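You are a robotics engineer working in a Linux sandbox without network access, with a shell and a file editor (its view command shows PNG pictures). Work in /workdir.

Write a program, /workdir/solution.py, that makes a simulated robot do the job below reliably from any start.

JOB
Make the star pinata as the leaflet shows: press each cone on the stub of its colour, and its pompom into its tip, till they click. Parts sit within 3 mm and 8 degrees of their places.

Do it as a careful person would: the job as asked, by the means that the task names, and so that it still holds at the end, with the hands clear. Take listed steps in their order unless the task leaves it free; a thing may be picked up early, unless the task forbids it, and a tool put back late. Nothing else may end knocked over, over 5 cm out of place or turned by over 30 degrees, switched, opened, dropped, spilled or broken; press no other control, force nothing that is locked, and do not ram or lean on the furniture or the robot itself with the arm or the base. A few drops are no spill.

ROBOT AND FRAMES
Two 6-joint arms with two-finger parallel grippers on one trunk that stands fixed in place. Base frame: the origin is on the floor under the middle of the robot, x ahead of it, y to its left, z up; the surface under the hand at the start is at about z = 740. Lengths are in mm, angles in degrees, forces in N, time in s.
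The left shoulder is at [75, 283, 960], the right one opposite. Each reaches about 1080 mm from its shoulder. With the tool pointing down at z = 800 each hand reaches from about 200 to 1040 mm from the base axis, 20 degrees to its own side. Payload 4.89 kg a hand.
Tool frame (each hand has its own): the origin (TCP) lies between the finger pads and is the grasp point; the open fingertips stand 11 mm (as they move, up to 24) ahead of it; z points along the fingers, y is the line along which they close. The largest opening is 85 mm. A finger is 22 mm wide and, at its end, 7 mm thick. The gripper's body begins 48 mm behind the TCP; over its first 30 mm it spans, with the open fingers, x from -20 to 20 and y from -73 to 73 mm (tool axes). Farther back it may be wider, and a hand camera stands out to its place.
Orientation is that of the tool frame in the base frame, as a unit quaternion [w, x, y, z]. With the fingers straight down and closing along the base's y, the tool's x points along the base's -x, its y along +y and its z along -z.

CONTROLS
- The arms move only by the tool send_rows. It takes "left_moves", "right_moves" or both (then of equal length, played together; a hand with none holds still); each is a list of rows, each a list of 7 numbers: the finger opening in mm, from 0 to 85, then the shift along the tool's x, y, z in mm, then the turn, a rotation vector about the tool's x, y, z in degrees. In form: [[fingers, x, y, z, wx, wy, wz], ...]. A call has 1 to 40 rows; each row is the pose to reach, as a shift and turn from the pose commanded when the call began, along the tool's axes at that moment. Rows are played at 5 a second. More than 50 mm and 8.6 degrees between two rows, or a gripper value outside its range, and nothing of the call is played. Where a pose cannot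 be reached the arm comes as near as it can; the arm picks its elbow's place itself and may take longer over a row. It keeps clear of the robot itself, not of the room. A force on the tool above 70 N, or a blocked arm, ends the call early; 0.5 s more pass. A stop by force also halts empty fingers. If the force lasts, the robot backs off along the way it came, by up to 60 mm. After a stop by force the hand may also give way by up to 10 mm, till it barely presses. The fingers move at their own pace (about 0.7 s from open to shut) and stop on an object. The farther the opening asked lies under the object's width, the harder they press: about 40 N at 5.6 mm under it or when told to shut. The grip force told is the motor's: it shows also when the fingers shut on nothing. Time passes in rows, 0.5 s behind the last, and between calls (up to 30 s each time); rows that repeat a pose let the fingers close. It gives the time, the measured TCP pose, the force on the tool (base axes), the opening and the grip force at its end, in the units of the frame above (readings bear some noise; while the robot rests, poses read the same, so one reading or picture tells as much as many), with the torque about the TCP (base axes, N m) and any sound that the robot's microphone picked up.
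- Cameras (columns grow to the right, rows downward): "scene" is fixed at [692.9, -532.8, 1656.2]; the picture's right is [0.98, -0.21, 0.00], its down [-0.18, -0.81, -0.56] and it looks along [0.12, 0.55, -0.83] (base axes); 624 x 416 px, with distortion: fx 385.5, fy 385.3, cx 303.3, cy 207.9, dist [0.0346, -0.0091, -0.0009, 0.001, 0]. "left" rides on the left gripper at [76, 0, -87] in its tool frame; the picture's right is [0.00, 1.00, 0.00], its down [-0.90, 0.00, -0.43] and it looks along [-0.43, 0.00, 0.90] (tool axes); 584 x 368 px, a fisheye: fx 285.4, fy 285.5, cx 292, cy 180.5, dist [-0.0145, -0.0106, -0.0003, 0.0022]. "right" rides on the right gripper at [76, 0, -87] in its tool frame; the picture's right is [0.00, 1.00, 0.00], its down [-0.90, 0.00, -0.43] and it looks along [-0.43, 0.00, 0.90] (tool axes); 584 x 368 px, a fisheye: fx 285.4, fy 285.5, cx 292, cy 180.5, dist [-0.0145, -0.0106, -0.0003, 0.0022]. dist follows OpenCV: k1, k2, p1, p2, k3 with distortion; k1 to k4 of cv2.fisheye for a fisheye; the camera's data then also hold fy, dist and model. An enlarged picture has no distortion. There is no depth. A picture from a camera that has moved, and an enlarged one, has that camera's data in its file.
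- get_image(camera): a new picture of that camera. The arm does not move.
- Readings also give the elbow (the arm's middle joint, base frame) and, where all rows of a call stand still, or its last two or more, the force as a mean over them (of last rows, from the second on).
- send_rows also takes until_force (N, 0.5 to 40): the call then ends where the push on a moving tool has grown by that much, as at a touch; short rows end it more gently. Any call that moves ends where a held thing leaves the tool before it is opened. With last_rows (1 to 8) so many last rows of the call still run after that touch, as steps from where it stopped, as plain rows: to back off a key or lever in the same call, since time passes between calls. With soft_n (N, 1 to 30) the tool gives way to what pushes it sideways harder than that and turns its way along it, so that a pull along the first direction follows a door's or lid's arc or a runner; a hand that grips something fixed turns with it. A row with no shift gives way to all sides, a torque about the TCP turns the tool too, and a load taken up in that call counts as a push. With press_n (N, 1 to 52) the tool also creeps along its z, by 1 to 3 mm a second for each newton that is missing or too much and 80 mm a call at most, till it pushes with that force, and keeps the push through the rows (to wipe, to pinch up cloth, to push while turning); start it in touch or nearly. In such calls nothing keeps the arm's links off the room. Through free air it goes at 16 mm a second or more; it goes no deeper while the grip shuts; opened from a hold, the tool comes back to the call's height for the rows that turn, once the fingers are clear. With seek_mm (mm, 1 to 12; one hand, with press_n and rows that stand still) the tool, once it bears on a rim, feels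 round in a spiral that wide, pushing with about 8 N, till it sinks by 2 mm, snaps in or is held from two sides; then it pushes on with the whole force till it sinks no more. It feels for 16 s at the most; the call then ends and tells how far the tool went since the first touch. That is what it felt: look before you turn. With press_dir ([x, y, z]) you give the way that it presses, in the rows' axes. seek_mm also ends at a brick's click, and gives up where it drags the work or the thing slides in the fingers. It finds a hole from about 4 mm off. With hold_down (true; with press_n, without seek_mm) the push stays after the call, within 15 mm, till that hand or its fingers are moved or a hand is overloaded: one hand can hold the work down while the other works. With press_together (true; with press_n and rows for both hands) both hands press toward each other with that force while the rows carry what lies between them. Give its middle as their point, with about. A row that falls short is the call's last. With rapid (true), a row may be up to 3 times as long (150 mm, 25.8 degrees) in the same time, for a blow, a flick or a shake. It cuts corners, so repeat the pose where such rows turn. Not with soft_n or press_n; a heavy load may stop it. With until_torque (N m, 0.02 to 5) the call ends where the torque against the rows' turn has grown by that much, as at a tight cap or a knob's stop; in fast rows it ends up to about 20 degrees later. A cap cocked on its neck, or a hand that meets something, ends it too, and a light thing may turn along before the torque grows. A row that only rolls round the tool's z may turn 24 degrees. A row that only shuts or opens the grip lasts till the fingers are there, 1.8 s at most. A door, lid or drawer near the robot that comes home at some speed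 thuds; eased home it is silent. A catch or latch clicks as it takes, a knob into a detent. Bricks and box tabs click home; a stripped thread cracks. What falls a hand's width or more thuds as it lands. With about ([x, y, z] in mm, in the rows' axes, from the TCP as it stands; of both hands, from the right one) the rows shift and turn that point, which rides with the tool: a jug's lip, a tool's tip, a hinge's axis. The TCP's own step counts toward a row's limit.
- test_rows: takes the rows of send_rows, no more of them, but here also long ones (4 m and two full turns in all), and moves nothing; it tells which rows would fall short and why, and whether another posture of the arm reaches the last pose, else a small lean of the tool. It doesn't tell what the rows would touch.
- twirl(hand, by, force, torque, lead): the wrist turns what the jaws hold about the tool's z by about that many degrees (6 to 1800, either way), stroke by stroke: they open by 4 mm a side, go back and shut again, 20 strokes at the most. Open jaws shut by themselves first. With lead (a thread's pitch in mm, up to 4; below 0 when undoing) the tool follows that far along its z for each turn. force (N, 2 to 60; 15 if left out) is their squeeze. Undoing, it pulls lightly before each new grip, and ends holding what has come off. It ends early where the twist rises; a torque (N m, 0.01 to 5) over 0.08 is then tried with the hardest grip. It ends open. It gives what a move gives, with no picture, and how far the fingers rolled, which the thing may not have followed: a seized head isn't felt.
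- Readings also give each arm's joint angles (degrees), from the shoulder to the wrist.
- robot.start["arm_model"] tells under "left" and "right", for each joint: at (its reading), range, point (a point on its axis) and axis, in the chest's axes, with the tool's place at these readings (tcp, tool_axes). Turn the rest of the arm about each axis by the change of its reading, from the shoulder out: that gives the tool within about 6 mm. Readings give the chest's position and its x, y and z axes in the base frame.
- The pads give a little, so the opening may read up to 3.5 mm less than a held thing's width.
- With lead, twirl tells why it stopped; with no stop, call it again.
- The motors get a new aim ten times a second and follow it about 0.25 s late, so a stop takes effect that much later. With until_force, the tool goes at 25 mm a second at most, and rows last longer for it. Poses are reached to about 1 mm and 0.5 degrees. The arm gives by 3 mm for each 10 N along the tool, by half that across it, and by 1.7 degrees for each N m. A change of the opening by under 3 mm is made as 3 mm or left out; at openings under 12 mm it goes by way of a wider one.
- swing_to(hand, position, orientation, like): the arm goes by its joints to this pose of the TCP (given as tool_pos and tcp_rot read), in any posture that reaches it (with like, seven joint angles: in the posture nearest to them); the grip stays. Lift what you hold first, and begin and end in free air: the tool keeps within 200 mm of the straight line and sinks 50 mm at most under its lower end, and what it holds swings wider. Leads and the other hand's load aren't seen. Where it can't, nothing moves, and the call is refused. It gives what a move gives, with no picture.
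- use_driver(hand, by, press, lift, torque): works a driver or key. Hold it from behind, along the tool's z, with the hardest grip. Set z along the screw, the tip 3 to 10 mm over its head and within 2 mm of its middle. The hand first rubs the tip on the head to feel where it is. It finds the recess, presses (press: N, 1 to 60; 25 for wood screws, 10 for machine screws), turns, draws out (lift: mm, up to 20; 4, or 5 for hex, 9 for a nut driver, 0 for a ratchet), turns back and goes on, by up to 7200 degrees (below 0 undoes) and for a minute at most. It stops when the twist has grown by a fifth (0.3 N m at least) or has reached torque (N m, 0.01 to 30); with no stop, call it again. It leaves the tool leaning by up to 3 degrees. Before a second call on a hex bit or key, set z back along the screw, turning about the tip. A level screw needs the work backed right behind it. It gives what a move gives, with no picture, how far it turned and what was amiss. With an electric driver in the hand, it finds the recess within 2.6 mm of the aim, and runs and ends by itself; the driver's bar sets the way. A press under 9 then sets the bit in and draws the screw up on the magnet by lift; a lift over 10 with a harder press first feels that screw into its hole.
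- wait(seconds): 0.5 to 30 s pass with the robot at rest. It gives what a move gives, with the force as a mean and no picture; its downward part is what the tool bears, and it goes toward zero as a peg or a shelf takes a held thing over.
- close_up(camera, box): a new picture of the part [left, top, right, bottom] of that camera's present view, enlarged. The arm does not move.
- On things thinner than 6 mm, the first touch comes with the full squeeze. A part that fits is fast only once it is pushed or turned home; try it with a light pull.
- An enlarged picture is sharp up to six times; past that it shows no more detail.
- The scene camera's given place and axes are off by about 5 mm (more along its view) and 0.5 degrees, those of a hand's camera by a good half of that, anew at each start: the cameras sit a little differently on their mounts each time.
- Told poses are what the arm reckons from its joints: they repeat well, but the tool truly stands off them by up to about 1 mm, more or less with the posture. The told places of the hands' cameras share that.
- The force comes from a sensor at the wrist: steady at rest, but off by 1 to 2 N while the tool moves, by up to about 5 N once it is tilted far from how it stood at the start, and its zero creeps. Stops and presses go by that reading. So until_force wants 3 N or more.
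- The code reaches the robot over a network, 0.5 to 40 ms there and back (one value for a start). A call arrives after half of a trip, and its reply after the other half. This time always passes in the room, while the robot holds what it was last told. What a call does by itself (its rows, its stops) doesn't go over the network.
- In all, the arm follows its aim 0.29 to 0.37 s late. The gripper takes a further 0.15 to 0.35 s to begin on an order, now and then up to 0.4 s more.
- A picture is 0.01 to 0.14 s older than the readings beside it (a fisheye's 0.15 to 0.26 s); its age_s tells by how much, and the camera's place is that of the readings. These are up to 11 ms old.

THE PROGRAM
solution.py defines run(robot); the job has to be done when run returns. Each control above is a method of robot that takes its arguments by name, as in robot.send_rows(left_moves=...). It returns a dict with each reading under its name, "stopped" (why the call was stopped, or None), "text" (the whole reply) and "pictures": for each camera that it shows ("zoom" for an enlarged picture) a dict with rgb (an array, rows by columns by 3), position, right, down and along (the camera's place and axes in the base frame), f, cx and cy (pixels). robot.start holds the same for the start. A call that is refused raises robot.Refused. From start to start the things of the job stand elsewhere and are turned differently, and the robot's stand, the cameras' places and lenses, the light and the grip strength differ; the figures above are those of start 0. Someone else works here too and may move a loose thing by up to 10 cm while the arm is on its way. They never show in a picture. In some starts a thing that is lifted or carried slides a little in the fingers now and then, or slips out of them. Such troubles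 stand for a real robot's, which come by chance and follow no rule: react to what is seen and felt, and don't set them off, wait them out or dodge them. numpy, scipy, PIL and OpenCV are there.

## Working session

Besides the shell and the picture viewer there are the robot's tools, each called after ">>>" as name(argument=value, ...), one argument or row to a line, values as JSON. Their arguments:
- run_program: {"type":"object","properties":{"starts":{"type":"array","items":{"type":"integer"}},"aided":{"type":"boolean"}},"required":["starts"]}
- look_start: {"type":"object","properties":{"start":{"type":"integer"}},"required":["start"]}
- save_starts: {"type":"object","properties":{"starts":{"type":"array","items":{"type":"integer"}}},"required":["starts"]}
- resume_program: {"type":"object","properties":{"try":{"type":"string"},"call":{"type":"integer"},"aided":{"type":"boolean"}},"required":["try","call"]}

Start 0 reads:
clock: 0.0
left_tool_pos: [576.0, 341.1, 1125.4]
left_tcp_rot: [0.0, 0.0, 1.0, 0.0]
left_force: [0.0, 0.0, 0.0]
left_moment: [0.0, 0.0, 0.0]
left_finger_gap: 85.2
left_gripper_force: 0.0
left_joint angles: [-6.2, 1.7, 0.0, 90.8, 92.5, 90.0, -6.2]
left_elbow: [74.1, 413.8, 1384.8]
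right_tool_pos: [628.3, -277.3, 1102.0]
right_tcp_rot: [0.0, 0.0, 1.0, 0.0]
right_force: [0.0, 0.0, 0.0]
right_moment: [0.0, 0.0, 0.0]
right_finger_gap: 85.2
right_gripper_force: 0.1
right_joint angles: [0.9, 10.8, 0.0, 84.1, 94.9, 90.0, 0.8]
right_elbow: [139.9, -411.8, 1377.2]
chest position: [0.1, -0.0, 960.1]
chest axes: [[1.0, 0.0, 0.0], [0.0, 1.0, 0.0], [0.0, 0.0, 1.0]]
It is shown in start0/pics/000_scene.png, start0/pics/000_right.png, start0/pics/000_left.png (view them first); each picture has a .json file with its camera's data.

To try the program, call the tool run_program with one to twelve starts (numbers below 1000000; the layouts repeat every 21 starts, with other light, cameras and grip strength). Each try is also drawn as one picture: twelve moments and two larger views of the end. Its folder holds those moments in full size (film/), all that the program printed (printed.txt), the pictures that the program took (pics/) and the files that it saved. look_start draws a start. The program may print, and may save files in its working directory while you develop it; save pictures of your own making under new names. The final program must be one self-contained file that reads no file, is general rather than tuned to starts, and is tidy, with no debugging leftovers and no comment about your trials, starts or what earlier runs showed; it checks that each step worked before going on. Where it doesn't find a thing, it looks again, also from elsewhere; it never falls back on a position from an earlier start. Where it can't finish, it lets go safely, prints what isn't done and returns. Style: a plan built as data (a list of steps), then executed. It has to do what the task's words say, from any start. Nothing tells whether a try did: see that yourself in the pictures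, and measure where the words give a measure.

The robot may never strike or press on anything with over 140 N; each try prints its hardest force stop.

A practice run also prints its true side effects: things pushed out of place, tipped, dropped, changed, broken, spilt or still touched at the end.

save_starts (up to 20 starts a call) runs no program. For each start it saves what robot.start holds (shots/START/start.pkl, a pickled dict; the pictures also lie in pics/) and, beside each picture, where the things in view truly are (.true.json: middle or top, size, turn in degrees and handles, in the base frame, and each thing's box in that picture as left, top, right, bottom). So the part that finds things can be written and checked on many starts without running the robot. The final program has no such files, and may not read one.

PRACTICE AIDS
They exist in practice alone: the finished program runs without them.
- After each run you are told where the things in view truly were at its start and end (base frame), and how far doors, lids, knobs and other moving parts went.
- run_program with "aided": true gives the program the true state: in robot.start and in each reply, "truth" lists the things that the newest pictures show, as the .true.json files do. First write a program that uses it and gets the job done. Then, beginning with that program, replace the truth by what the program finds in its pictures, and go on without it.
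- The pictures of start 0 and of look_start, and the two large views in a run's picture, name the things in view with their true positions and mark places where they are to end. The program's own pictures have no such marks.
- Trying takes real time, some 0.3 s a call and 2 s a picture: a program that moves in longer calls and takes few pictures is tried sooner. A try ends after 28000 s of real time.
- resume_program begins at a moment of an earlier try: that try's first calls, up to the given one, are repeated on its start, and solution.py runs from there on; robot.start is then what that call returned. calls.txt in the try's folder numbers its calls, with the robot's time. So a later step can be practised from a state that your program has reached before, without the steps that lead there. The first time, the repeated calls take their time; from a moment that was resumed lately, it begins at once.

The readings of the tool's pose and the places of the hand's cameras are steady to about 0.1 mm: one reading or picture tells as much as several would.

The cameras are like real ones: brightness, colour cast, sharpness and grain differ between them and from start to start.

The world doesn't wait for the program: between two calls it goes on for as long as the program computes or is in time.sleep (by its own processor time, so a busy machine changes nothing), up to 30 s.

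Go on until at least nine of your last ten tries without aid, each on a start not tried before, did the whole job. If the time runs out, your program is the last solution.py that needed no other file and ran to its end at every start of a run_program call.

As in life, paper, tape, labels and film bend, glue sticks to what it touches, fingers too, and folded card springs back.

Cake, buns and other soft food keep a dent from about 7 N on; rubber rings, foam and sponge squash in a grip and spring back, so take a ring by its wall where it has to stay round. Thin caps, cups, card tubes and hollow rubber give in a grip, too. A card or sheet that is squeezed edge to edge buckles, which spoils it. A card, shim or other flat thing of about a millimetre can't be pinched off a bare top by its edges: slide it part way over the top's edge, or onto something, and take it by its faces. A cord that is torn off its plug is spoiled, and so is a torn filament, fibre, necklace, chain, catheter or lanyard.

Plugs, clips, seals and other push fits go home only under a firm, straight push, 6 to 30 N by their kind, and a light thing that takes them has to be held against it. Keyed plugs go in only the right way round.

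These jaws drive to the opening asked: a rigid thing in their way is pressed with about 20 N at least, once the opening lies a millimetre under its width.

```bash
cd /workdir; ls -laR . | head -50; cat start0/pics/*.json; nproc; free -g; python3 -c "import cv2, scipy, numpy; print(cv2.__version__, scipy.__version__, numpy.__version__)"
```

```text
.:
total 16
drwxr-xr-x  4 agent agent 4096 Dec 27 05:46 .
drwxr-xr-x 22 root  root  4096 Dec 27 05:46 ..
drwxr-xr-x  2 agent agent 4096 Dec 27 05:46 pics
drwxr-xr-x  3 agent agent 4096 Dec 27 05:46 start0

./pics:
total 8
drwxr-xr-x 2 agent agent 4096 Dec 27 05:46 .
drwxr-xr-x 4 agent agent 4096 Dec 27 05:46 ..

./start0:
total 12
drwxr-xr-x 3 agent agent 4096 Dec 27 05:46 .
drwxr-xr-x 4 agent agent 4096 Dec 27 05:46 ..
drwxr-xr-x 2 agent agent 4096 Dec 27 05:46 pics

./start0/pics:
total 1208
drwxr-xr-x 2 agent agent   4096 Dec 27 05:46 .
drwxr-xr-x 3 agent agent   4096 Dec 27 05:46 ..
-rw-r--r-- 1 agent agent    272 Jan  1  1970 000_left.json
-rw-r--r-- 1 agent agent 385798 Jan  1  1970 000_left.png
-rw-r--r-- 1 agent agent    271 Jan  1  1970 000_right.json
-rw-r--r-- 1 agent agent 358982 Jan  1  1970 000_right.png
-rw-r--r-- 1 agent agent    274 Jan  1  1970 000_scene.json
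-rw-r--r-- 1 agent agent 465238 Jan  1  1970 000_scene.png
{"position": [499.7, 341.4, 1212.4], "right": [-0.0015, 1.0, -0.0001], "down": [0.9032, 0.0014, 0.4292], "along": [0.4292, 0.0005, -0.9032], "f": 285.4, "cx": 292.0, "cy": 180.5, "fy": 285.5, "dist": [-0.0145, -0.0106, -0.0003, 0.0022], "model": "fisheye", "age_s": 0.206}{"position": [552.0, -277.1, 1190.1], "right": [-0.0012, 1.0, -0.0001], "down": [0.903, 0.0011, 0.4297], "along": [0.4297, 0.0004, -0.903], "f": 285.4, "cx": 292.0, "cy": 180.5, "fy": 285.5, "dist": [-0.0145, -0.0106, -0.0003, 0.0022], "model": "fisheye", "age_s": 0.244}{"position": [692.9, -532.8, 1656.2], "right": [0.977, -0.2133, 0.0], "down": [-0.1767, -0.8091, -0.5605], "along": [0.1196, 0.5476, -0.8282], "f": 385.5, "cx": 303.3, "cy": 207.9, "fy": 385.3, "dist": [0.0346, -0.0091, -0.0009, 0.001, 0], "model": "radial", "age_s": 0.045}2
               total        used        free      shared  buff/cache   available
Mem:               3           0           3           0           0           3
Swap:              0           0           0
4.12.0 1.16.1 2.3.5
```

View /workdir/start0/pics/000_scene.png

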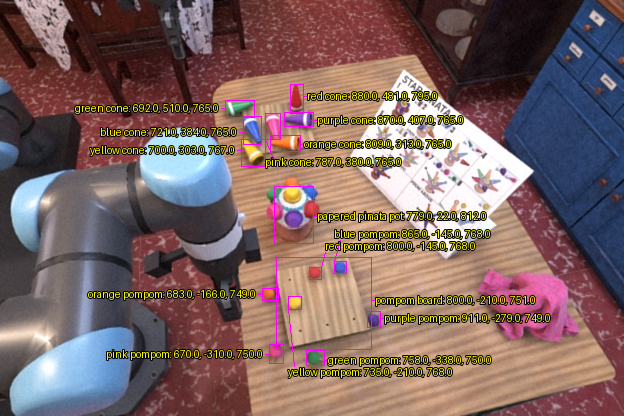

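View /workdir/start0/pics/000_left.png

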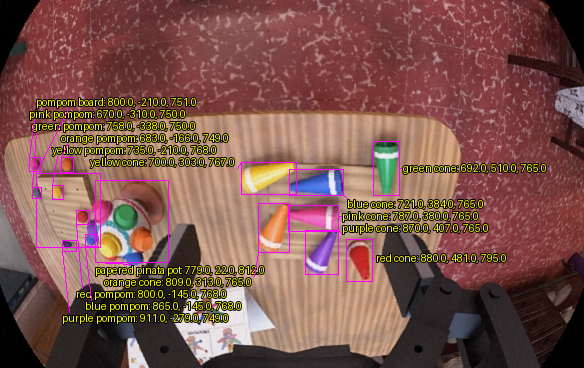

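View /workdir/start0/pics/000_right.png

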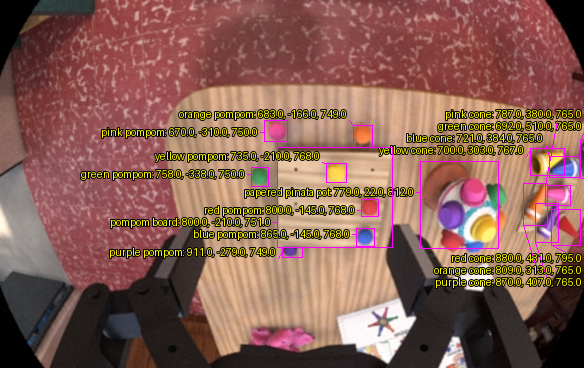

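>>> save_starts(
  starts=[0,1,2,3,4,5,6,7,8,9,10,11,12,13,14,15,16,17,18,19],
)

```text
shots/0: start.pkl, pics/000_scene.true.json, pics/000_right.true.json, pics/000_left.true.json
shots/1: start.pkl, pics/000_scene.true.json, pics/000_right.true.json, pics/000_left.true.json
shots/2: start.pkl, pics/000_scene.true.json, pics/000_right.true.json, pics/000_left.true.json
shots/3: start.pkl, pics/000_scene.true.json, pics/000_right.true.json, pics/000_left.true.json
shots/4: start.pkl, pics/000_scene.true.json, pics/000_right.true.json, pics/000_left.true.json
shots/5: start.pkl, pics/000_scene.true.json, pics/000_right.true.json, pics/000_left.true.json
shots/6: start.pkl, pics/000_scene.true.json, pics/000_right.true.json, pics/000_left.true.json
shots/7: start.pkl, pics/000_scene.true.json, pics/000_right.true.json, pics/000_left.true.json
shots/8: start.pkl, pics/000_scene.true.json, pics/000_right.true.json, pics/000_left.true.json
shots/9: start.pkl, pics/000_scene.true.json, pics/000_right.true.json, pics/000_left.true.json
shots/10: start.pkl, pics/000_scene.true.json, pics/000_right.true.json, pics/000_left.true.json
shots/11: start.pkl, pics/000_scene.true.json, pics/000_right.true.json, pics/000_left.true.json
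shots/12: start.pkl, pics/000_scene.true.json, pics/000_right.true.json, pics/000_left.true.json
shots/13: start.pkl, pics/000_scene.true.json, pics/000_right.true.json, pics/000_left.true.json
shots/14: start.pkl, pics/000_scene.true.json, pics/000_right.true.json, pics/000_left.true.json
shots/15: start.pkl, pics/000_scene.true.json, pics/000_right.true.json, pics/000_left.true.json
shots/16: start.pkl, pics/000_scene.true.json, pics/000_right.true.json, pics/000_left.true.json
shots/17: start.pkl, pics/000_scene.true.json, pics/000_right.true.json, pics/000_left.true.json
shots/18: start.pkl, pics/000_scene.true.json, pics/000_right.true.json, pics/000_left.true.json
shots/19: start.pkl, pics/000_scene.true.json, pics/000_right.true.json, pics/000_left.true.json
```

>>> look_start(
  start=1,
)

```text
clock: 0.0
left_tool_pos: [508.3, 237.2, 1145.3]
left_tcp_rot: [0.0, 0.0, 1.0, 0.0]
left_force: [0.0, 0.0, 0.0]
left_moment: [0.0, 0.0, 0.0]
left_finger_gap: 85.1
left_gripper_force: 0.0
left_joint angles: [6.1, -3.6, 0.0, 93.2, 89.6, 90.0, 6.1]
left_elbow: [32.1, 415.8, 1384.2]
right_tool_pos: [580.5, -212.5, 1071.3]
right_tcp_rot: [0.0, 0.0, 1.0, 0.0]
right_force: [0.0, 0.0, 0.0]
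right_moment: [0.0, 0.0, 0.0]
right_finger_gap: 85.1
right_gripper_force: 0.0
right_joint angles: [7.9, 7.8, 0.0, 92.1, 99.9, 90.0, 7.9]
right_elbow: [116.1, -404.8, 1380.9]
chest position: [0.0, -0.0, 959.9]
chest axes: [[1.0, 0.0, 0.0], [0.0, 1.0, 0.0], [0.0, 0.0, 1.0]]
pictures: runs/002_start1/pics/000_scene.png, runs/002_start1/pics/000_right.png, runs/002_start1/pics/000_left.png
```

```bash
cd /workdir; ls shots/0 shots/0/pics; cat shots/0/pics/000_scene.true.json; echo; python3 -c "
import pickle
s=pickle.load(open('shots/0/start.pkl','rb'))
for k,v in s.items():
    if k=='pictures':
        for c,p in v.items(): print(c,{a:(b if a!='rgb' else b.shape) for a,b in p.items()})
    else: print(k,repr(v))
"
```

```text
shots/0:
pics
start.pkl

shots/0/pics:
000_left.json
000_left.png
000_left.true.json
000_right.json
000_right.png
000_right.true.json
000_scene.json
000_scene.png
000_scene.true.json
{"time_s": 0.0, "things": [{"name": "papered pinata pot", "centre": [779.0, 22.0, 812.0], "size": [110.0, 110.0, 145.0], "yaw": -39.0, "tilt": 0, "foot_top_z": [740.0, 885.0], "box": [274, 186, 313, 243]}, {"name": "yellow cone", "centre": [700.0, 303.0, 767.0], "size": [45.0, 44.0, 92.0], "yaw": -158.0, "tilt": 83, "foot_top_z": [740.0, 794.0], "box": [241, 139, 265, 166]}, {"name": "red cone", "centre": [880.0, 481.0, 795.0], "size": [45.0, 44.0, 92.0], "yaw": -92.0, "tilt": 0, "foot_top_z": [749.0, 841.0], "box": [290, 84, 303, 113]}, {"name": "blue cone", "centre": [721.0, 384.0, 765.0], "size": [45.0, 44.0, 92.0], "yaw": 13.0, "tilt": 101, "foot_top_z": [735.0, 795.0], "box": [243, 116, 261, 144]}, {"name": "orange cone", "centre": [809.0, 313.0, 765.0], "size": [45.0, 44.0, 92.0], "yaw": -113.0, "tilt": 101, "foot_top_z": [735.0, 796.0], "box": [270, 135, 300, 151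]}, {"name": "green cone", "centre": [692.0, 510.0, 765.0], "size": [45.0, 44.0, 92.0], "yaw": 97.0, "tilt": 86, "foot_top_z": [740.0, 790.0], "box": [225, 100, 254, 117]}, {"name": "pink cone", "centre": [787.0, 380.0, 765.0], "size": [45.0, 44.0, 92.0], "yaw": 2.0, "tilt": 101, "foot_top_z": [735.0, 795.0], "box": [265, 113, 280, 139]}, {"name": "purple cone", "centre": [870.0, 407.0, 765.0], "size": [45.0, 44.0, 92.0], "yaw": -115.0, "tilt": 101, "foot_top_z": [735.0, 795.0], "box": [284, 112, 313, 126]}, {"name": "yellow pompom", "centre": [735.0, -210.0, 768.0], "size": [27.0, 27.0, 41.0], "yaw": -90.0, "tilt": 0, "foot_top_z": [748.0, 789.0], "box": [288, 296, 301, 309]}, {"name": "red pompom", "centre": [800.0, -145.0, 768.0], "size": [27.0, 27.0, 41.0], "yaw": -90.0, "tilt": 0, "foot_top_z": [748.0, 789.0], "box": [309, 267, 321, 279]}, {"name": "blue pompom", "centre": [865.0, -145.0, 768.0], "size": [27.0, 27.0, 41.0], "yaw": -90.0, "tilt": 0, "foot_top_z": [748.0, 789.0], "box": [334, 261, 346, 273]}, {"name": "orange pompom", "centre": [683.0, -166.0, 749.0], "size": [27.0, 27.0, 41.0], "yaw": 69.0, "tilt": 66, "foot_top_z": [724.0, 775.0], "box": [262, 288, 278, 300]}, {"name": "green pompom", "centre": [758.0, -338.0, 750.0], "size": [27.0, 27.0, 41.0], "yaw": -19.0, "tilt": 66, "foot_top_z": [729.0, 770.0], "box": [306, 350, 324, 365]}, {"name": "pink pompom", "centre": [670.0, -310.0, 750.0], "size": [27.0, 27.0, 41.0], "yaw": -125.0, "tilt": 66, "foot_top_z": [729.0, 770.0], "box": [269, 344, 283, 363]}, {"name": "purple pompom", "centre": [911.0, -279.0, 749.0], "size": [27.0, 27.0, 41.0], "yaw": 60.0, "tilt": 66, "foot_top_z": [727.0, 772.0], "box": [367, 311, 380, 327]}, {"name": "pompom board", "centre": [800.0, -210.0, 751.0], "size": [190.0, 190.0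, 22.0], "yaw": -90.0, "tilt": 0, "foot_top_z": [740.0, 762.0], "box": [276, 257, 371, 349]}]}
stopped None
text 'clock: 0.0\nleft_tool_pos: [576.0, 341.1, 1125.4]\nleft_tcp_rot: [0.0, 0.0, 1.0, 0.0]\nleft_force: [0.0, 0.0, 0.0]\nleft_moment: [0.0, 0.0, 0.0]\nleft_finger_gap: 85.2\nleft_gripper_force: 0.0\nleft_joint angles: [-6.2, 1.7, 0.0, 90.8, 92.5, 90.0, -6.2]\nleft_elbow: [74.1, 413.8, 1384.8]\nright_tool_pos: [628.3, -277.3, 1102.0]\nright_tcp_rot: [0.0, 0.0, 1.0, 0.0]\nright_force: [0.0, 0.0, 0.0]\nright_moment: [0.0, 0.0, 0.0]\nright_finger_gap: 85.2\nright_gripper_force: 0.1\nright_joint angles: [0.9, 10.8, 0.0, 84.1, 94.9, 90.0, 0.8]\nright_elbow: [139.9, -411.8, 1377.2]\nchest position: [0.1, -0.0, 960.1]\nchest axes: [[1.0, 0.0, 0.0], [0.0, 1.0, 0.0], [0.0, 0.0, 1.0]]'
clock 0.0
left_tool_pos [576.0, 341.1, 1125.4]
left_tcp_rot [0.0, 0.0, 1.0, 0.0]
left_force [0.0, 0.0, 0.0]
left_moment [0.0, 0.0, 0.0]
left_finger_gap 85.2
left_gripper_force 0.0
left_joint angles [-6.2, 1.7, 0.0, 90.8, 92.5, 90.0, -6.2]
left_elbow [74.1, 413.8, 1384.8]
right_tool_pos [628.3, -277.3, 1102.0]
right_tcp_rot [0.0, 0.0, 1.0, 0.0]
right_force [0.0, 0.0, 0.0]
right_moment [0.0, 0.0, 0.0]
right_finger_gap 85.2
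right_gripper_force 0.1
right_joint angles [0.9, 10.8, 0.0, 84.1, 94.9, 90.0, 0.8]
right_elbow [139.9, -411.8, 1377.2]
chest position [0.1, -0.0, 960.1]
chest axes [[1.0, 0.0, 0.0], [0.0, 1.0, 0.0], [0.0, 0.0, 1.0]]
scene {'position': array([ 692.9, -532.8, 1656.2]), 'right': array([ 0.977 , -0.2133,  0.    ]), 'down': array([-0.1767, -0.8091, -0.5605]), 'along': array([ 0.1196,  0.5476, -0.8282]), 'f': 385.5, 'cx': 303.3, 'cy': 207.9, 'fy': 385.3, 'dist': array([ 0.0346, -0.0091, -0.0009,  0.001 ,  0.    ]), 'model': 'radial', 'age_s': 0.045, 'rgb': (416, 624, 3)}
right {'position': array([ 552. , -277.1, 1190.1]), 'right': array([-1.2e-03,  1.0e+00, -1.0e-04]), 'down': array([0.903 , 0.0011, 0.4297]), 'along': array([ 4.297e-01,  4.000e-04, -9.030e-01]), 'f': 285.4, 'cx': 292.0, 'cy': 180.5, 'fy': 285.5, 'dist': array([-0.0145, -0.0106, -0.0003,  0.0022]), 'model': 'fisheye', 'age_s': 0.244, 'rgb': (368, 584, 3)}
left {'position': array([ 499.7,  341.4, 1212.4]), 'right': array([-1.5e-03,  1.0e+00, -1.0e-04]), 'down': array([0.9032, 0.0014, 0.4292]), 'along': array([ 4.292e-01,  5.000e-04, -9.032e-01]), 'f': 285.4, 'cx': 292.0, 'cy': 180.5, 'fy': 285.5, 'dist': array([-0.0145, -0.0106, -0.0003,  0.0022]), 'model': 'fisheye', 'age_s': 0.206, 'rgb': (368, 584, 3)}
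arm_model {'left': {'at': [-6.2, 1.73, 0.0, 90.81, 92.54, 89.98, -6.17], 'range': [[-170.0, 170.0], [-95.0, 112.0], [0.0, 0.0], [2.0, 164.0], [-66.0, 273.0], [-170.0, 170.0], [-175.0, 175.0]], 'point': [[60.0, 420.0, 0.0], [74.9, 282.8, 0.0], [74.9, 282.8, 0.0], [73.5, 414.4, 424.8], [462.9, 456.7, 407.4], [476.6, 330.5, 407.4], [576.0, 341.2, 307.4]], 'axis': [[0.0, 0.0, -1.0], [-0.108, 0.9942, 0.0], [0.0, 0.0, 0.0], [-0.108, 0.9942, 0.0], [0.108, -0.9942, 0.0], [0.9942, 0.108, 0.0], [0.0, 0.0003, 1.0]], 'slides': [False, False, False, False, False, False, False], 'tcp': [576.0, 341.2, 165.4], 'tool_axes': [[-1.0, -0.0004, 0.0], [-0.0004, 1.0, -0.0003], [0.0, -0.0003, -1.0]]}, 'right': {'at': [0.86, 10.83, 0.0, 84.05, 94.89, 90.02, 0.84], 'range': [[-170.0, 170.0], [-95.0, 112.0], [0.0, 0.0], [2.0, 164.0], [-66.0, 273.0], [-170.0, 170.0], [-175.0, 175.0]], 'point': [[60.0, -420.0, 0.0], [57.9, -282.0, 0.0], [57.9, -282.0, 0.0], [139.8, -411.8, 417.4], [530.3, -405.9, 384.1], [528.4, -278.9, 384.1], [628.4, -277.5, 284.1]], 'axis': [[0.0, 0.0, 1.0], [-0.0151, 0.9999, 0.0], [0.0, 0.0, 0.0], [-0.0151, 0.9999, 0.0], [0.0151, -0.9999, 0.0], [-0.9999, -0.0151, -0.0002], [0.0002, -0.0003, -1.0]], 'slides': [False, False, False, False, False, False, False], 'tcp': [628.4, -277.5, 142.0], 'tool_axes': [[-1.0, -0.0003, -0.0002], [-0.0003, 1.0, -0.0003], [0.0002, -0.0003, -1.0]]}}
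```

View /workdir/runs/002_start1/pics/000_scene.png

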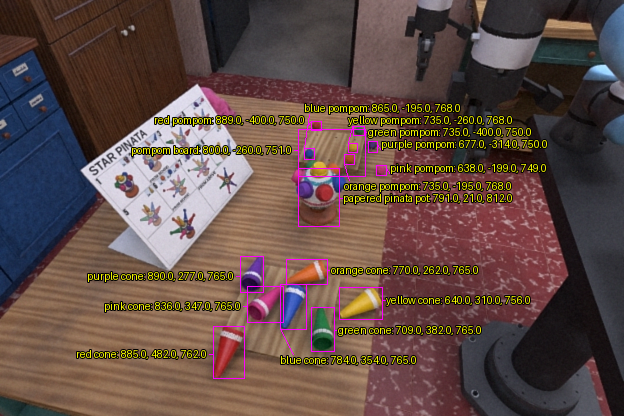

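```bash
cd /workdir; mkdir -p work; cat > work/mont.py <<'E'
import pickle,cv2,numpy as np,json
for cam in ['scene','left','right']:
  for part in range(3):
    ims=[]
    for s in range(part*8,min(20,part*8+8)):
        st=pickle.load(open(f'shots/{s}/start.pkl','rb'))
        im=st['pictures'][cam]['rgb'][:,:,::-1].copy()
        cv2.putText(im,str(s),(5,25),0,0.9,(0,255,255),2)
        ims.append(cv2.resize(im,(624,416)) if cam=='scene' else im)
    while len(ims)%3: ims.append(np.zeros_like(ims[0]))
    cv2.imwrite(f'work/m_{cam}_{part}.png',np.vstack([np.hstack(ims[i:i+3]) for i in range(0,len(ims),3)]))
for s in range(20):
    st=pickle.load(open(f'shots/{s}/start.pkl','rb'))
    T={}
    for c in ['scene','left','right']:
        for t in json.load(open(f'shots/{s}/pics/000_{c}.true.json'))['things']: T[t['name']]=t
    p=st['pictures']['scene']
    print('==',s,'cam',p['position'],p['along'],p['f'],p['rgb'].shape,st['left_tool_pos'],st['right_tool_pos'],st['chest position'],st['pictures']['left']['f'])
    for n,t in T.items(): print('   ',n,t['centre'],t['size'],t['yaw'],t['tilt'])
E
python3 work/mont.py > work/truth.txt; head -120 work/truth.txt
```

```text
== 0 cam [ 692.9 -532.8 1656.2] [ 0.1196  0.5476 -0.8282] 385.5 (416, 624, 3) [576.0, 341.1, 1125.4] [628.3, -277.3, 1102.0] [0.1, -0.0, 960.1] 285.4
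    papered pinata pot [779.0, 22.0, 812.0] [110.0, 110.0, 145.0] -39.0 0
    yellow cone [700.0, 303.0, 767.0] [45.0, 44.0, 92.0] -158.0 83
    red cone [880.0, 481.0, 795.0] [45.0, 44.0, 92.0] -92.0 0
    blue cone [721.0, 384.0, 765.0] [45.0, 44.0, 92.0] 13.0 101
    orange cone [809.0, 313.0, 765.0] [45.0, 44.0, 92.0] -113.0 101
    green cone [692.0, 510.0, 765.0] [45.0, 44.0, 92.0] 97.0 86
    pink cone [787.0, 380.0, 765.0] [45.0, 44.0, 92.0] 2.0 101
    purple cone [870.0, 407.0, 765.0] [45.0, 44.0, 92.0] -115.0 101
    yellow pompom [735.0, -210.0, 768.0] [27.0, 27.0, 41.0] -90.0 0
    red pompom [800.0, -145.0, 768.0] [27.0, 27.0, 41.0] -90.0 0
    blue pompom [865.0, -145.0, 768.0] [27.0, 27.0, 41.0] -90.0 0
    orange pompom [683.0, -166.0, 749.0] [27.0, 27.0, 41.0] 69.0 66
    green pompom [758.0, -338.0, 750.0] [27.0, 27.0, 41.0] -19.0 66
    pink pompom [670.0, -310.0, 750.0] [27.0, 27.0, 41.0] -125.0 66
    purple pompom [911.0, -279.0, 749.0] [27.0, 27.0, 41.0] 60.0 66
    pompom board [800.0, -210.0, 751.0] [190.0, 190.0, 22.0] -90.0 0
== 1 cam [ 644.7  822.2 1530.3] [ 0.169  -0.7082 -0.6855] 403.3 (416, 624, 3) [508.3, 237.2, 1145.3] [580.5, -212.5, 1071.3] [0.0, -0.0, 959.9] 285.4
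    papered pinata pot [791.0, 21.0, 812.0] [110.0, 110.0, 145.0] 119.0 0
    yellow cone [640.0, 310.0, 756.0] [45.0, 44.0, 92.0] -51.0 101
    red cone [885.0, 482.0, 762.0] [45.0, 44.0, 92.0] 175.0 109
    blue cone [784.0, 354.0, 765.0] [45.0, 44.0, 92.0] 176.0 101
    orange cone [770.0, 262.0, 765.0] [45.0, 44.0, 92.0] 121.0 101
    green cone [709.0, 382.0, 765.0] [45.0, 44.0, 92.0] 14.0 101
    pink cone [836.0, 347.0, 765.0] [45.0, 44.0, 92.0] -21.0 101
    purple cone [890.0, 277.0, 765.0] [45.0, 44.0, 92.0] 3.0 101
    yellow pompom [735.0, -260.0, 768.0] [27.0, 27.0, 41.0] -90.0 0
    red pompom [889.0, -400.0, 750.0] [27.0, 27.0, 41.0] -36.0 66
    blue pompom [865.0, -195.0, 768.0] [27.0, 27.0, 41.0] -90.0 0
    orange pompom [735.0, -195.0, 768.0] [27.0, 27.0, 41.0] -90.0 0
    green pompom [735.0, -400.0, 750.0] [27.0, 27.0, 41.0] -38.0 66
    pink pompom [638.0, -199.0, 749.0] [27.0, 27.0, 41.0] -93.0 66
    purple pompom [677.0, -314.0, 750.0] [27.0, 27.0, 41.0] 89.0 66
    pompom board [800.0, -260.0, 751.0] [190.0, 190.0, 22.0] -90.0 0
== 2 cam [  62.  -890.5 1638. ] [ 0.5015  0.6085 -0.615 ] 558.6 (416, 624, 3) [596.4, 358.0, 1050.0] [537.8, -157.5, 1124.5] [-0.2, 0.2, 959.8] 285.4
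    papered pinata pot [795.0, 81.0, 812.0] [110.0, 110.0, 145.0] 57.0 0
    yellow cone [833.0, 194.0, 756.0] [45.0, 44.0, 92.0] -57.0 100
    red cone [956.0, 498.0, 756.0] [45.0, 44.0, 92.0] -30.0 100
    blue cone [772.0, 353.0, 765.0] [45.0, 44.0, 92.0] 28.0 101
    orange cone [894.0, 150.0, 756.0] [45.0, 44.0, 92.0] -92.0 101
    green cone [687.0, 412.0, 763.0] [45.0, 44.0, 92.0] -76.0 111
    pink cone [785.0, 462.0, 767.0] [45.0, 44.0, 92.0] -25.0 83
    purple cone [857.0, 360.0, 765.0] [45.0, 44.0, 92.0] 106.0 101
    yellow pompom [669.0, -391.0, 750.0] [27.0, 27.0, 41.0] 172.0 66
    red pompom [800.0, -195.0, 768.0] [27.0, 27.0, 41.0] -90.0 0
    blue pompom [865.0, -195.0, 768.0] [27.0, 27.0, 41.0] -90.0 0
    orange pompom [692.0, -226.0, 749.0] [27.0, 27.0, 41.0] -118.0 66
    green pompom [754.0, -393.0, 750.0] [27.0, 27.0, 41.0] -25.0 66
    pink pompom [818.0, -401.0, 749.0] [27.0, 27.0, 41.0] -42.0 66
    purple pompom [909.0, -342.0, 750.0] [27.0, 27.0, 41.0] 92.0 66
    cone board [809.0, 355.0, 744.0] [220.0, 220.0, 9.0] -88.0 0
== 3 cam [ 262.9 -928.8 2257.1] [ 0.2829  0.5443 -0.7898] 558.6 (416, 624, 3) [606.3, 304.0, 1050.2] [636.8, -250.9, 1052.1] [0.0, -0.0, 959.8] 285.4
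    papered pinata pot [859.0, 84.0, 812.0] [110.0, 110.0, 145.0] -40.0 0
    yellow cone [754.0, 229.0, 763.0] [45.0, 44.0, 92.0] -22.0 111
    red cone [917.0, 472.0, 762.0] [45.0, 44.0, 92.0] -119.0 109
    blue cone [774.0, 350.0, 795.0] [45.0, 44.0, 92.0] -90.0 0
    orange cone [850.0, 274.0, 795.0] [45.0, 44.0, 92.0] -90.0 0
    green cone [722.0, 426.0, 763.0] [45.0, 44.0, 92.0] -91.0 110
    pink cone [806.0, 427.0, 765.0] [45.0, 44.0, 92.0] -26.0 101
    purple cone [913.0, 304.0, 765.0] [45.0, 44.0, 92.0] -64.0 101
    yellow pompom [725.0, -219.0, 750.0] [27.0, 27.0, 41.0] -139.0 66
    red pompom [850.0, -195.0, 768.0] [27.0, 27.0, 41.0] -90.0 0
    blue pompom [915.0, -195.0, 768.0] [27.0, 27.0, 41.0] -90.0 0
    orange pompom [858.0, -388.0, 750.0] [27.0, 27.0, 41.0] -145.0 66
    green pompom [727.0, -347.0, 750.0] [27.0, 27.0, 41.0] -112.0 66
    pink pompom [924.0, -376.0, 749.0] [27.0, 27.0, 41.0] -1.0 66
    purple pompom [803.0, -378.0, 749.0] [27.0, 27.0, 41.0] 50.0 66
    pompom board [850.0, -260.0, 751.0] [190.0, 190.0, 22.0] -90.0 0
== 4 cam [ 414.  -710.9 1504.5] [ 0.3661  0.645  -0.6708] 453.7 (416, 624, 3) [656.1, 356.2, 1067.0] [547.0, -234.7, 1064.6] [-0.2, -0.0, 960.1] 285.4
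    papered pinata pot [769.0, 32.0, 812.0] [110.0, 110.0, 145.0] -35.0 0
    yellow cone [650.0, 283.0, 756.0] [45.0, 44.0, 92.0] -32.0 100
    red cone [924.0, 501.0, 756.0] [45.0, 44.0, 92.0] -142.0 100
    blue cone [772.0, 365.0, 765.0] [45.0, 44.0, 92.0] -157.0 101
    orange cone [876.0, 338.0, 765.0] [45.0, 44.0, 92.0] 174.0 101
    green cone [642.0, 364.0, 758.0] [45.0, 44.0, 92.0] -158.0 97
    pink cone [811.0, 254.0, 765.0] [45.0, 44.0, 92.0] 16.0 101
    purple cone [889.0, 412.0, 765.0] [45.0, 44.0, 92.0] -116.0 101
    yellow pompom [735.0, -260.0, 768.0] [27.0, 27.0, 41.0] -90.0 0
    red pompom [675.0, -232.0, 750.0] [27.0, 27.0, 41.0] 123.0 66
    blue pompom [865.0, -195.0, 768.0] [27.0, 27.0, 41.0] -90.0 0
    orange pompom [735.0, -195.0, 768.0] [27.0, 27.0, 41.0] -90.0 0
    green pompom [892.0, -375.0, 750.0] [27.0, 27.0, 41.0] 153.0 66
    pink pompom [702.0, -385.0, 749.0] [27.0, 27.0, 41.0] -153.0 66
    purple pompom [807.0, -373.0, 750.0] [27.0, 27.0, 41.0] 154.0 66
    cone board [800.0, 350.0, 744.0] [220.0, 220.0, 9.0] -90.0 0
== 5 cam [ 392.9  572.5 1647.4] [ 0.4394 -0.4315 -0.7878] 472.8 (416, 624, 3) [534.2, 169.6, 1083.0] [576.2, -301.5, 1061.4] [0.1, 0.1, 960.1] 285.4
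    papered pinata pot [811.0, -17.0, 812.0] [110.0, 110.0, 145.0] 175.0 0
    yellow cone [731.0, 129.0, 762.0] [45.0, 44.0, 92.0] 29.0 109
    red cone [984.0, 365.0, 756.0] [45.0, 44.0, 92.0] -161.0 100
    blue cone [792.0, 278.0, 765.0] [45.0, 44.0, 92.0] -166.0 101
    orange cone [694.0, 244.0, 765.0] [45.0, 44.0, 92.0] -54.0 101
    green cone [795.0, 157.0, 765.0] [45.0, 44.0, 92.0] -47.0 101
    pink cone [765.0, 349.0, 765.0] [45.0, 44.0, 92.0] -63.0 101
    purple cone [872.0, 290.0, 765.0] [45.0, 44.0, 92.0] -114.0 101
    yellow pompom [678.0, -303.0, 750.0] [27.0, 27.0, 41.0] 110.0 66
    red pompom [800.0, -295.0, 768.0] [27.0, 27.0, 41.0] -90.0 0
    blue pompom [677.0, -372.0, 750.0] [27.0, 27.0, 41.0] -119.0 66
    orange pompom [735.0, -295.0, 768.0] [27.0, 27.0, 41.0] -90.0 0
    green pompom [886.0, -490.0, 750.0] [27.0, 27.0, 41.0] -173.0 66
    pink pompom [726.0, -523.0, 750.0] [27.0, 27.0, 41.0] 56.0 66
    purple pompom [798.0, -492.0, 750.0] [27.0, 27.0, 41.0] -160.0 66
    pompom board [800.0, -360.0, 751.0] [190.0, 190.0, 22.0] -90.0 0
== 6 cam [ 720.8  677.3 1634.2] [ 0.0697 -0.6503 -0.7564] 397.7 (416, 624, 3) [541.5, 144.4, 1119.1] [506.0, -241.6, 1091.4] [-0.2, -0.2, 960.1] 285.4
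    papered pinata pot [804.0, -2.0, 812.0] [110.0, 110.0, 145.0] -66.0 0
    yellow cone [710.0, 130.0, 763.0] [45.0, 44.0, 92.0] -24.0 111
    red cone [883.0, 295.0, 765.0] [45.0, 44.0, 92.0] -56.0 101
    blue cone [801.0, 255.0, 765.0] [45.0, 44.0, 92.0] -105.0 101
    orange cone [806.0, 153.0, 765.0] [45.0, 44.0, 92.0] -119.0 101
    green cone [673.0, 325.0, 762.0] [45.0, 44.0, 92.0] -37.0 109
    pink cone [764.0, 357.0, 765.0] [45.0, 44.0, 92.0] -108.0 101
    purple cone [868.0, 214.0, 765.0] [45.0, 44.0, 92.0] -14.0 101
    yellow pompom [849.0, -497.0, 750.0] [27.0, 27.0, 41.0] -142.0 66
    red pompom [798.0, -480.0, 750.0] [27.0, 27.0, 41.0] -14.0 66
    blue pompom [865.0, -295.0, 768.0] [27.0, 27.0, 41.0] -90.0 0
    orange pompom [735.0, -295.0, 768.0] [27.0, 27.0, 41.0] -90.0 0
    green pompom [735.0, -474.0, 755.0] [27.0, 27.0, 41.0] -71.0 111
    pink pompom [683.0, -411.0, 750.0] [27.0, 27.0, 41.0] -122.0 66
    purple pompom [913.0, -334.0, 749.0] [27.0, 27.0, 41.0] 39.0 66
== 7 cam [ 726.3  889.9 1519.2] [ 0.0681 -0.7034 -0.7075] 423.3 (416, 624, 3) [603.8, 354.6, 1106.4] [550.8, -102.3, 1083.3] [-0.1, -0.2, 959.9] 285.4
    papered pinata pot [851.0, 112.0, 812.0] [110.0, 110.0, 145.0] 164.0 0
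```

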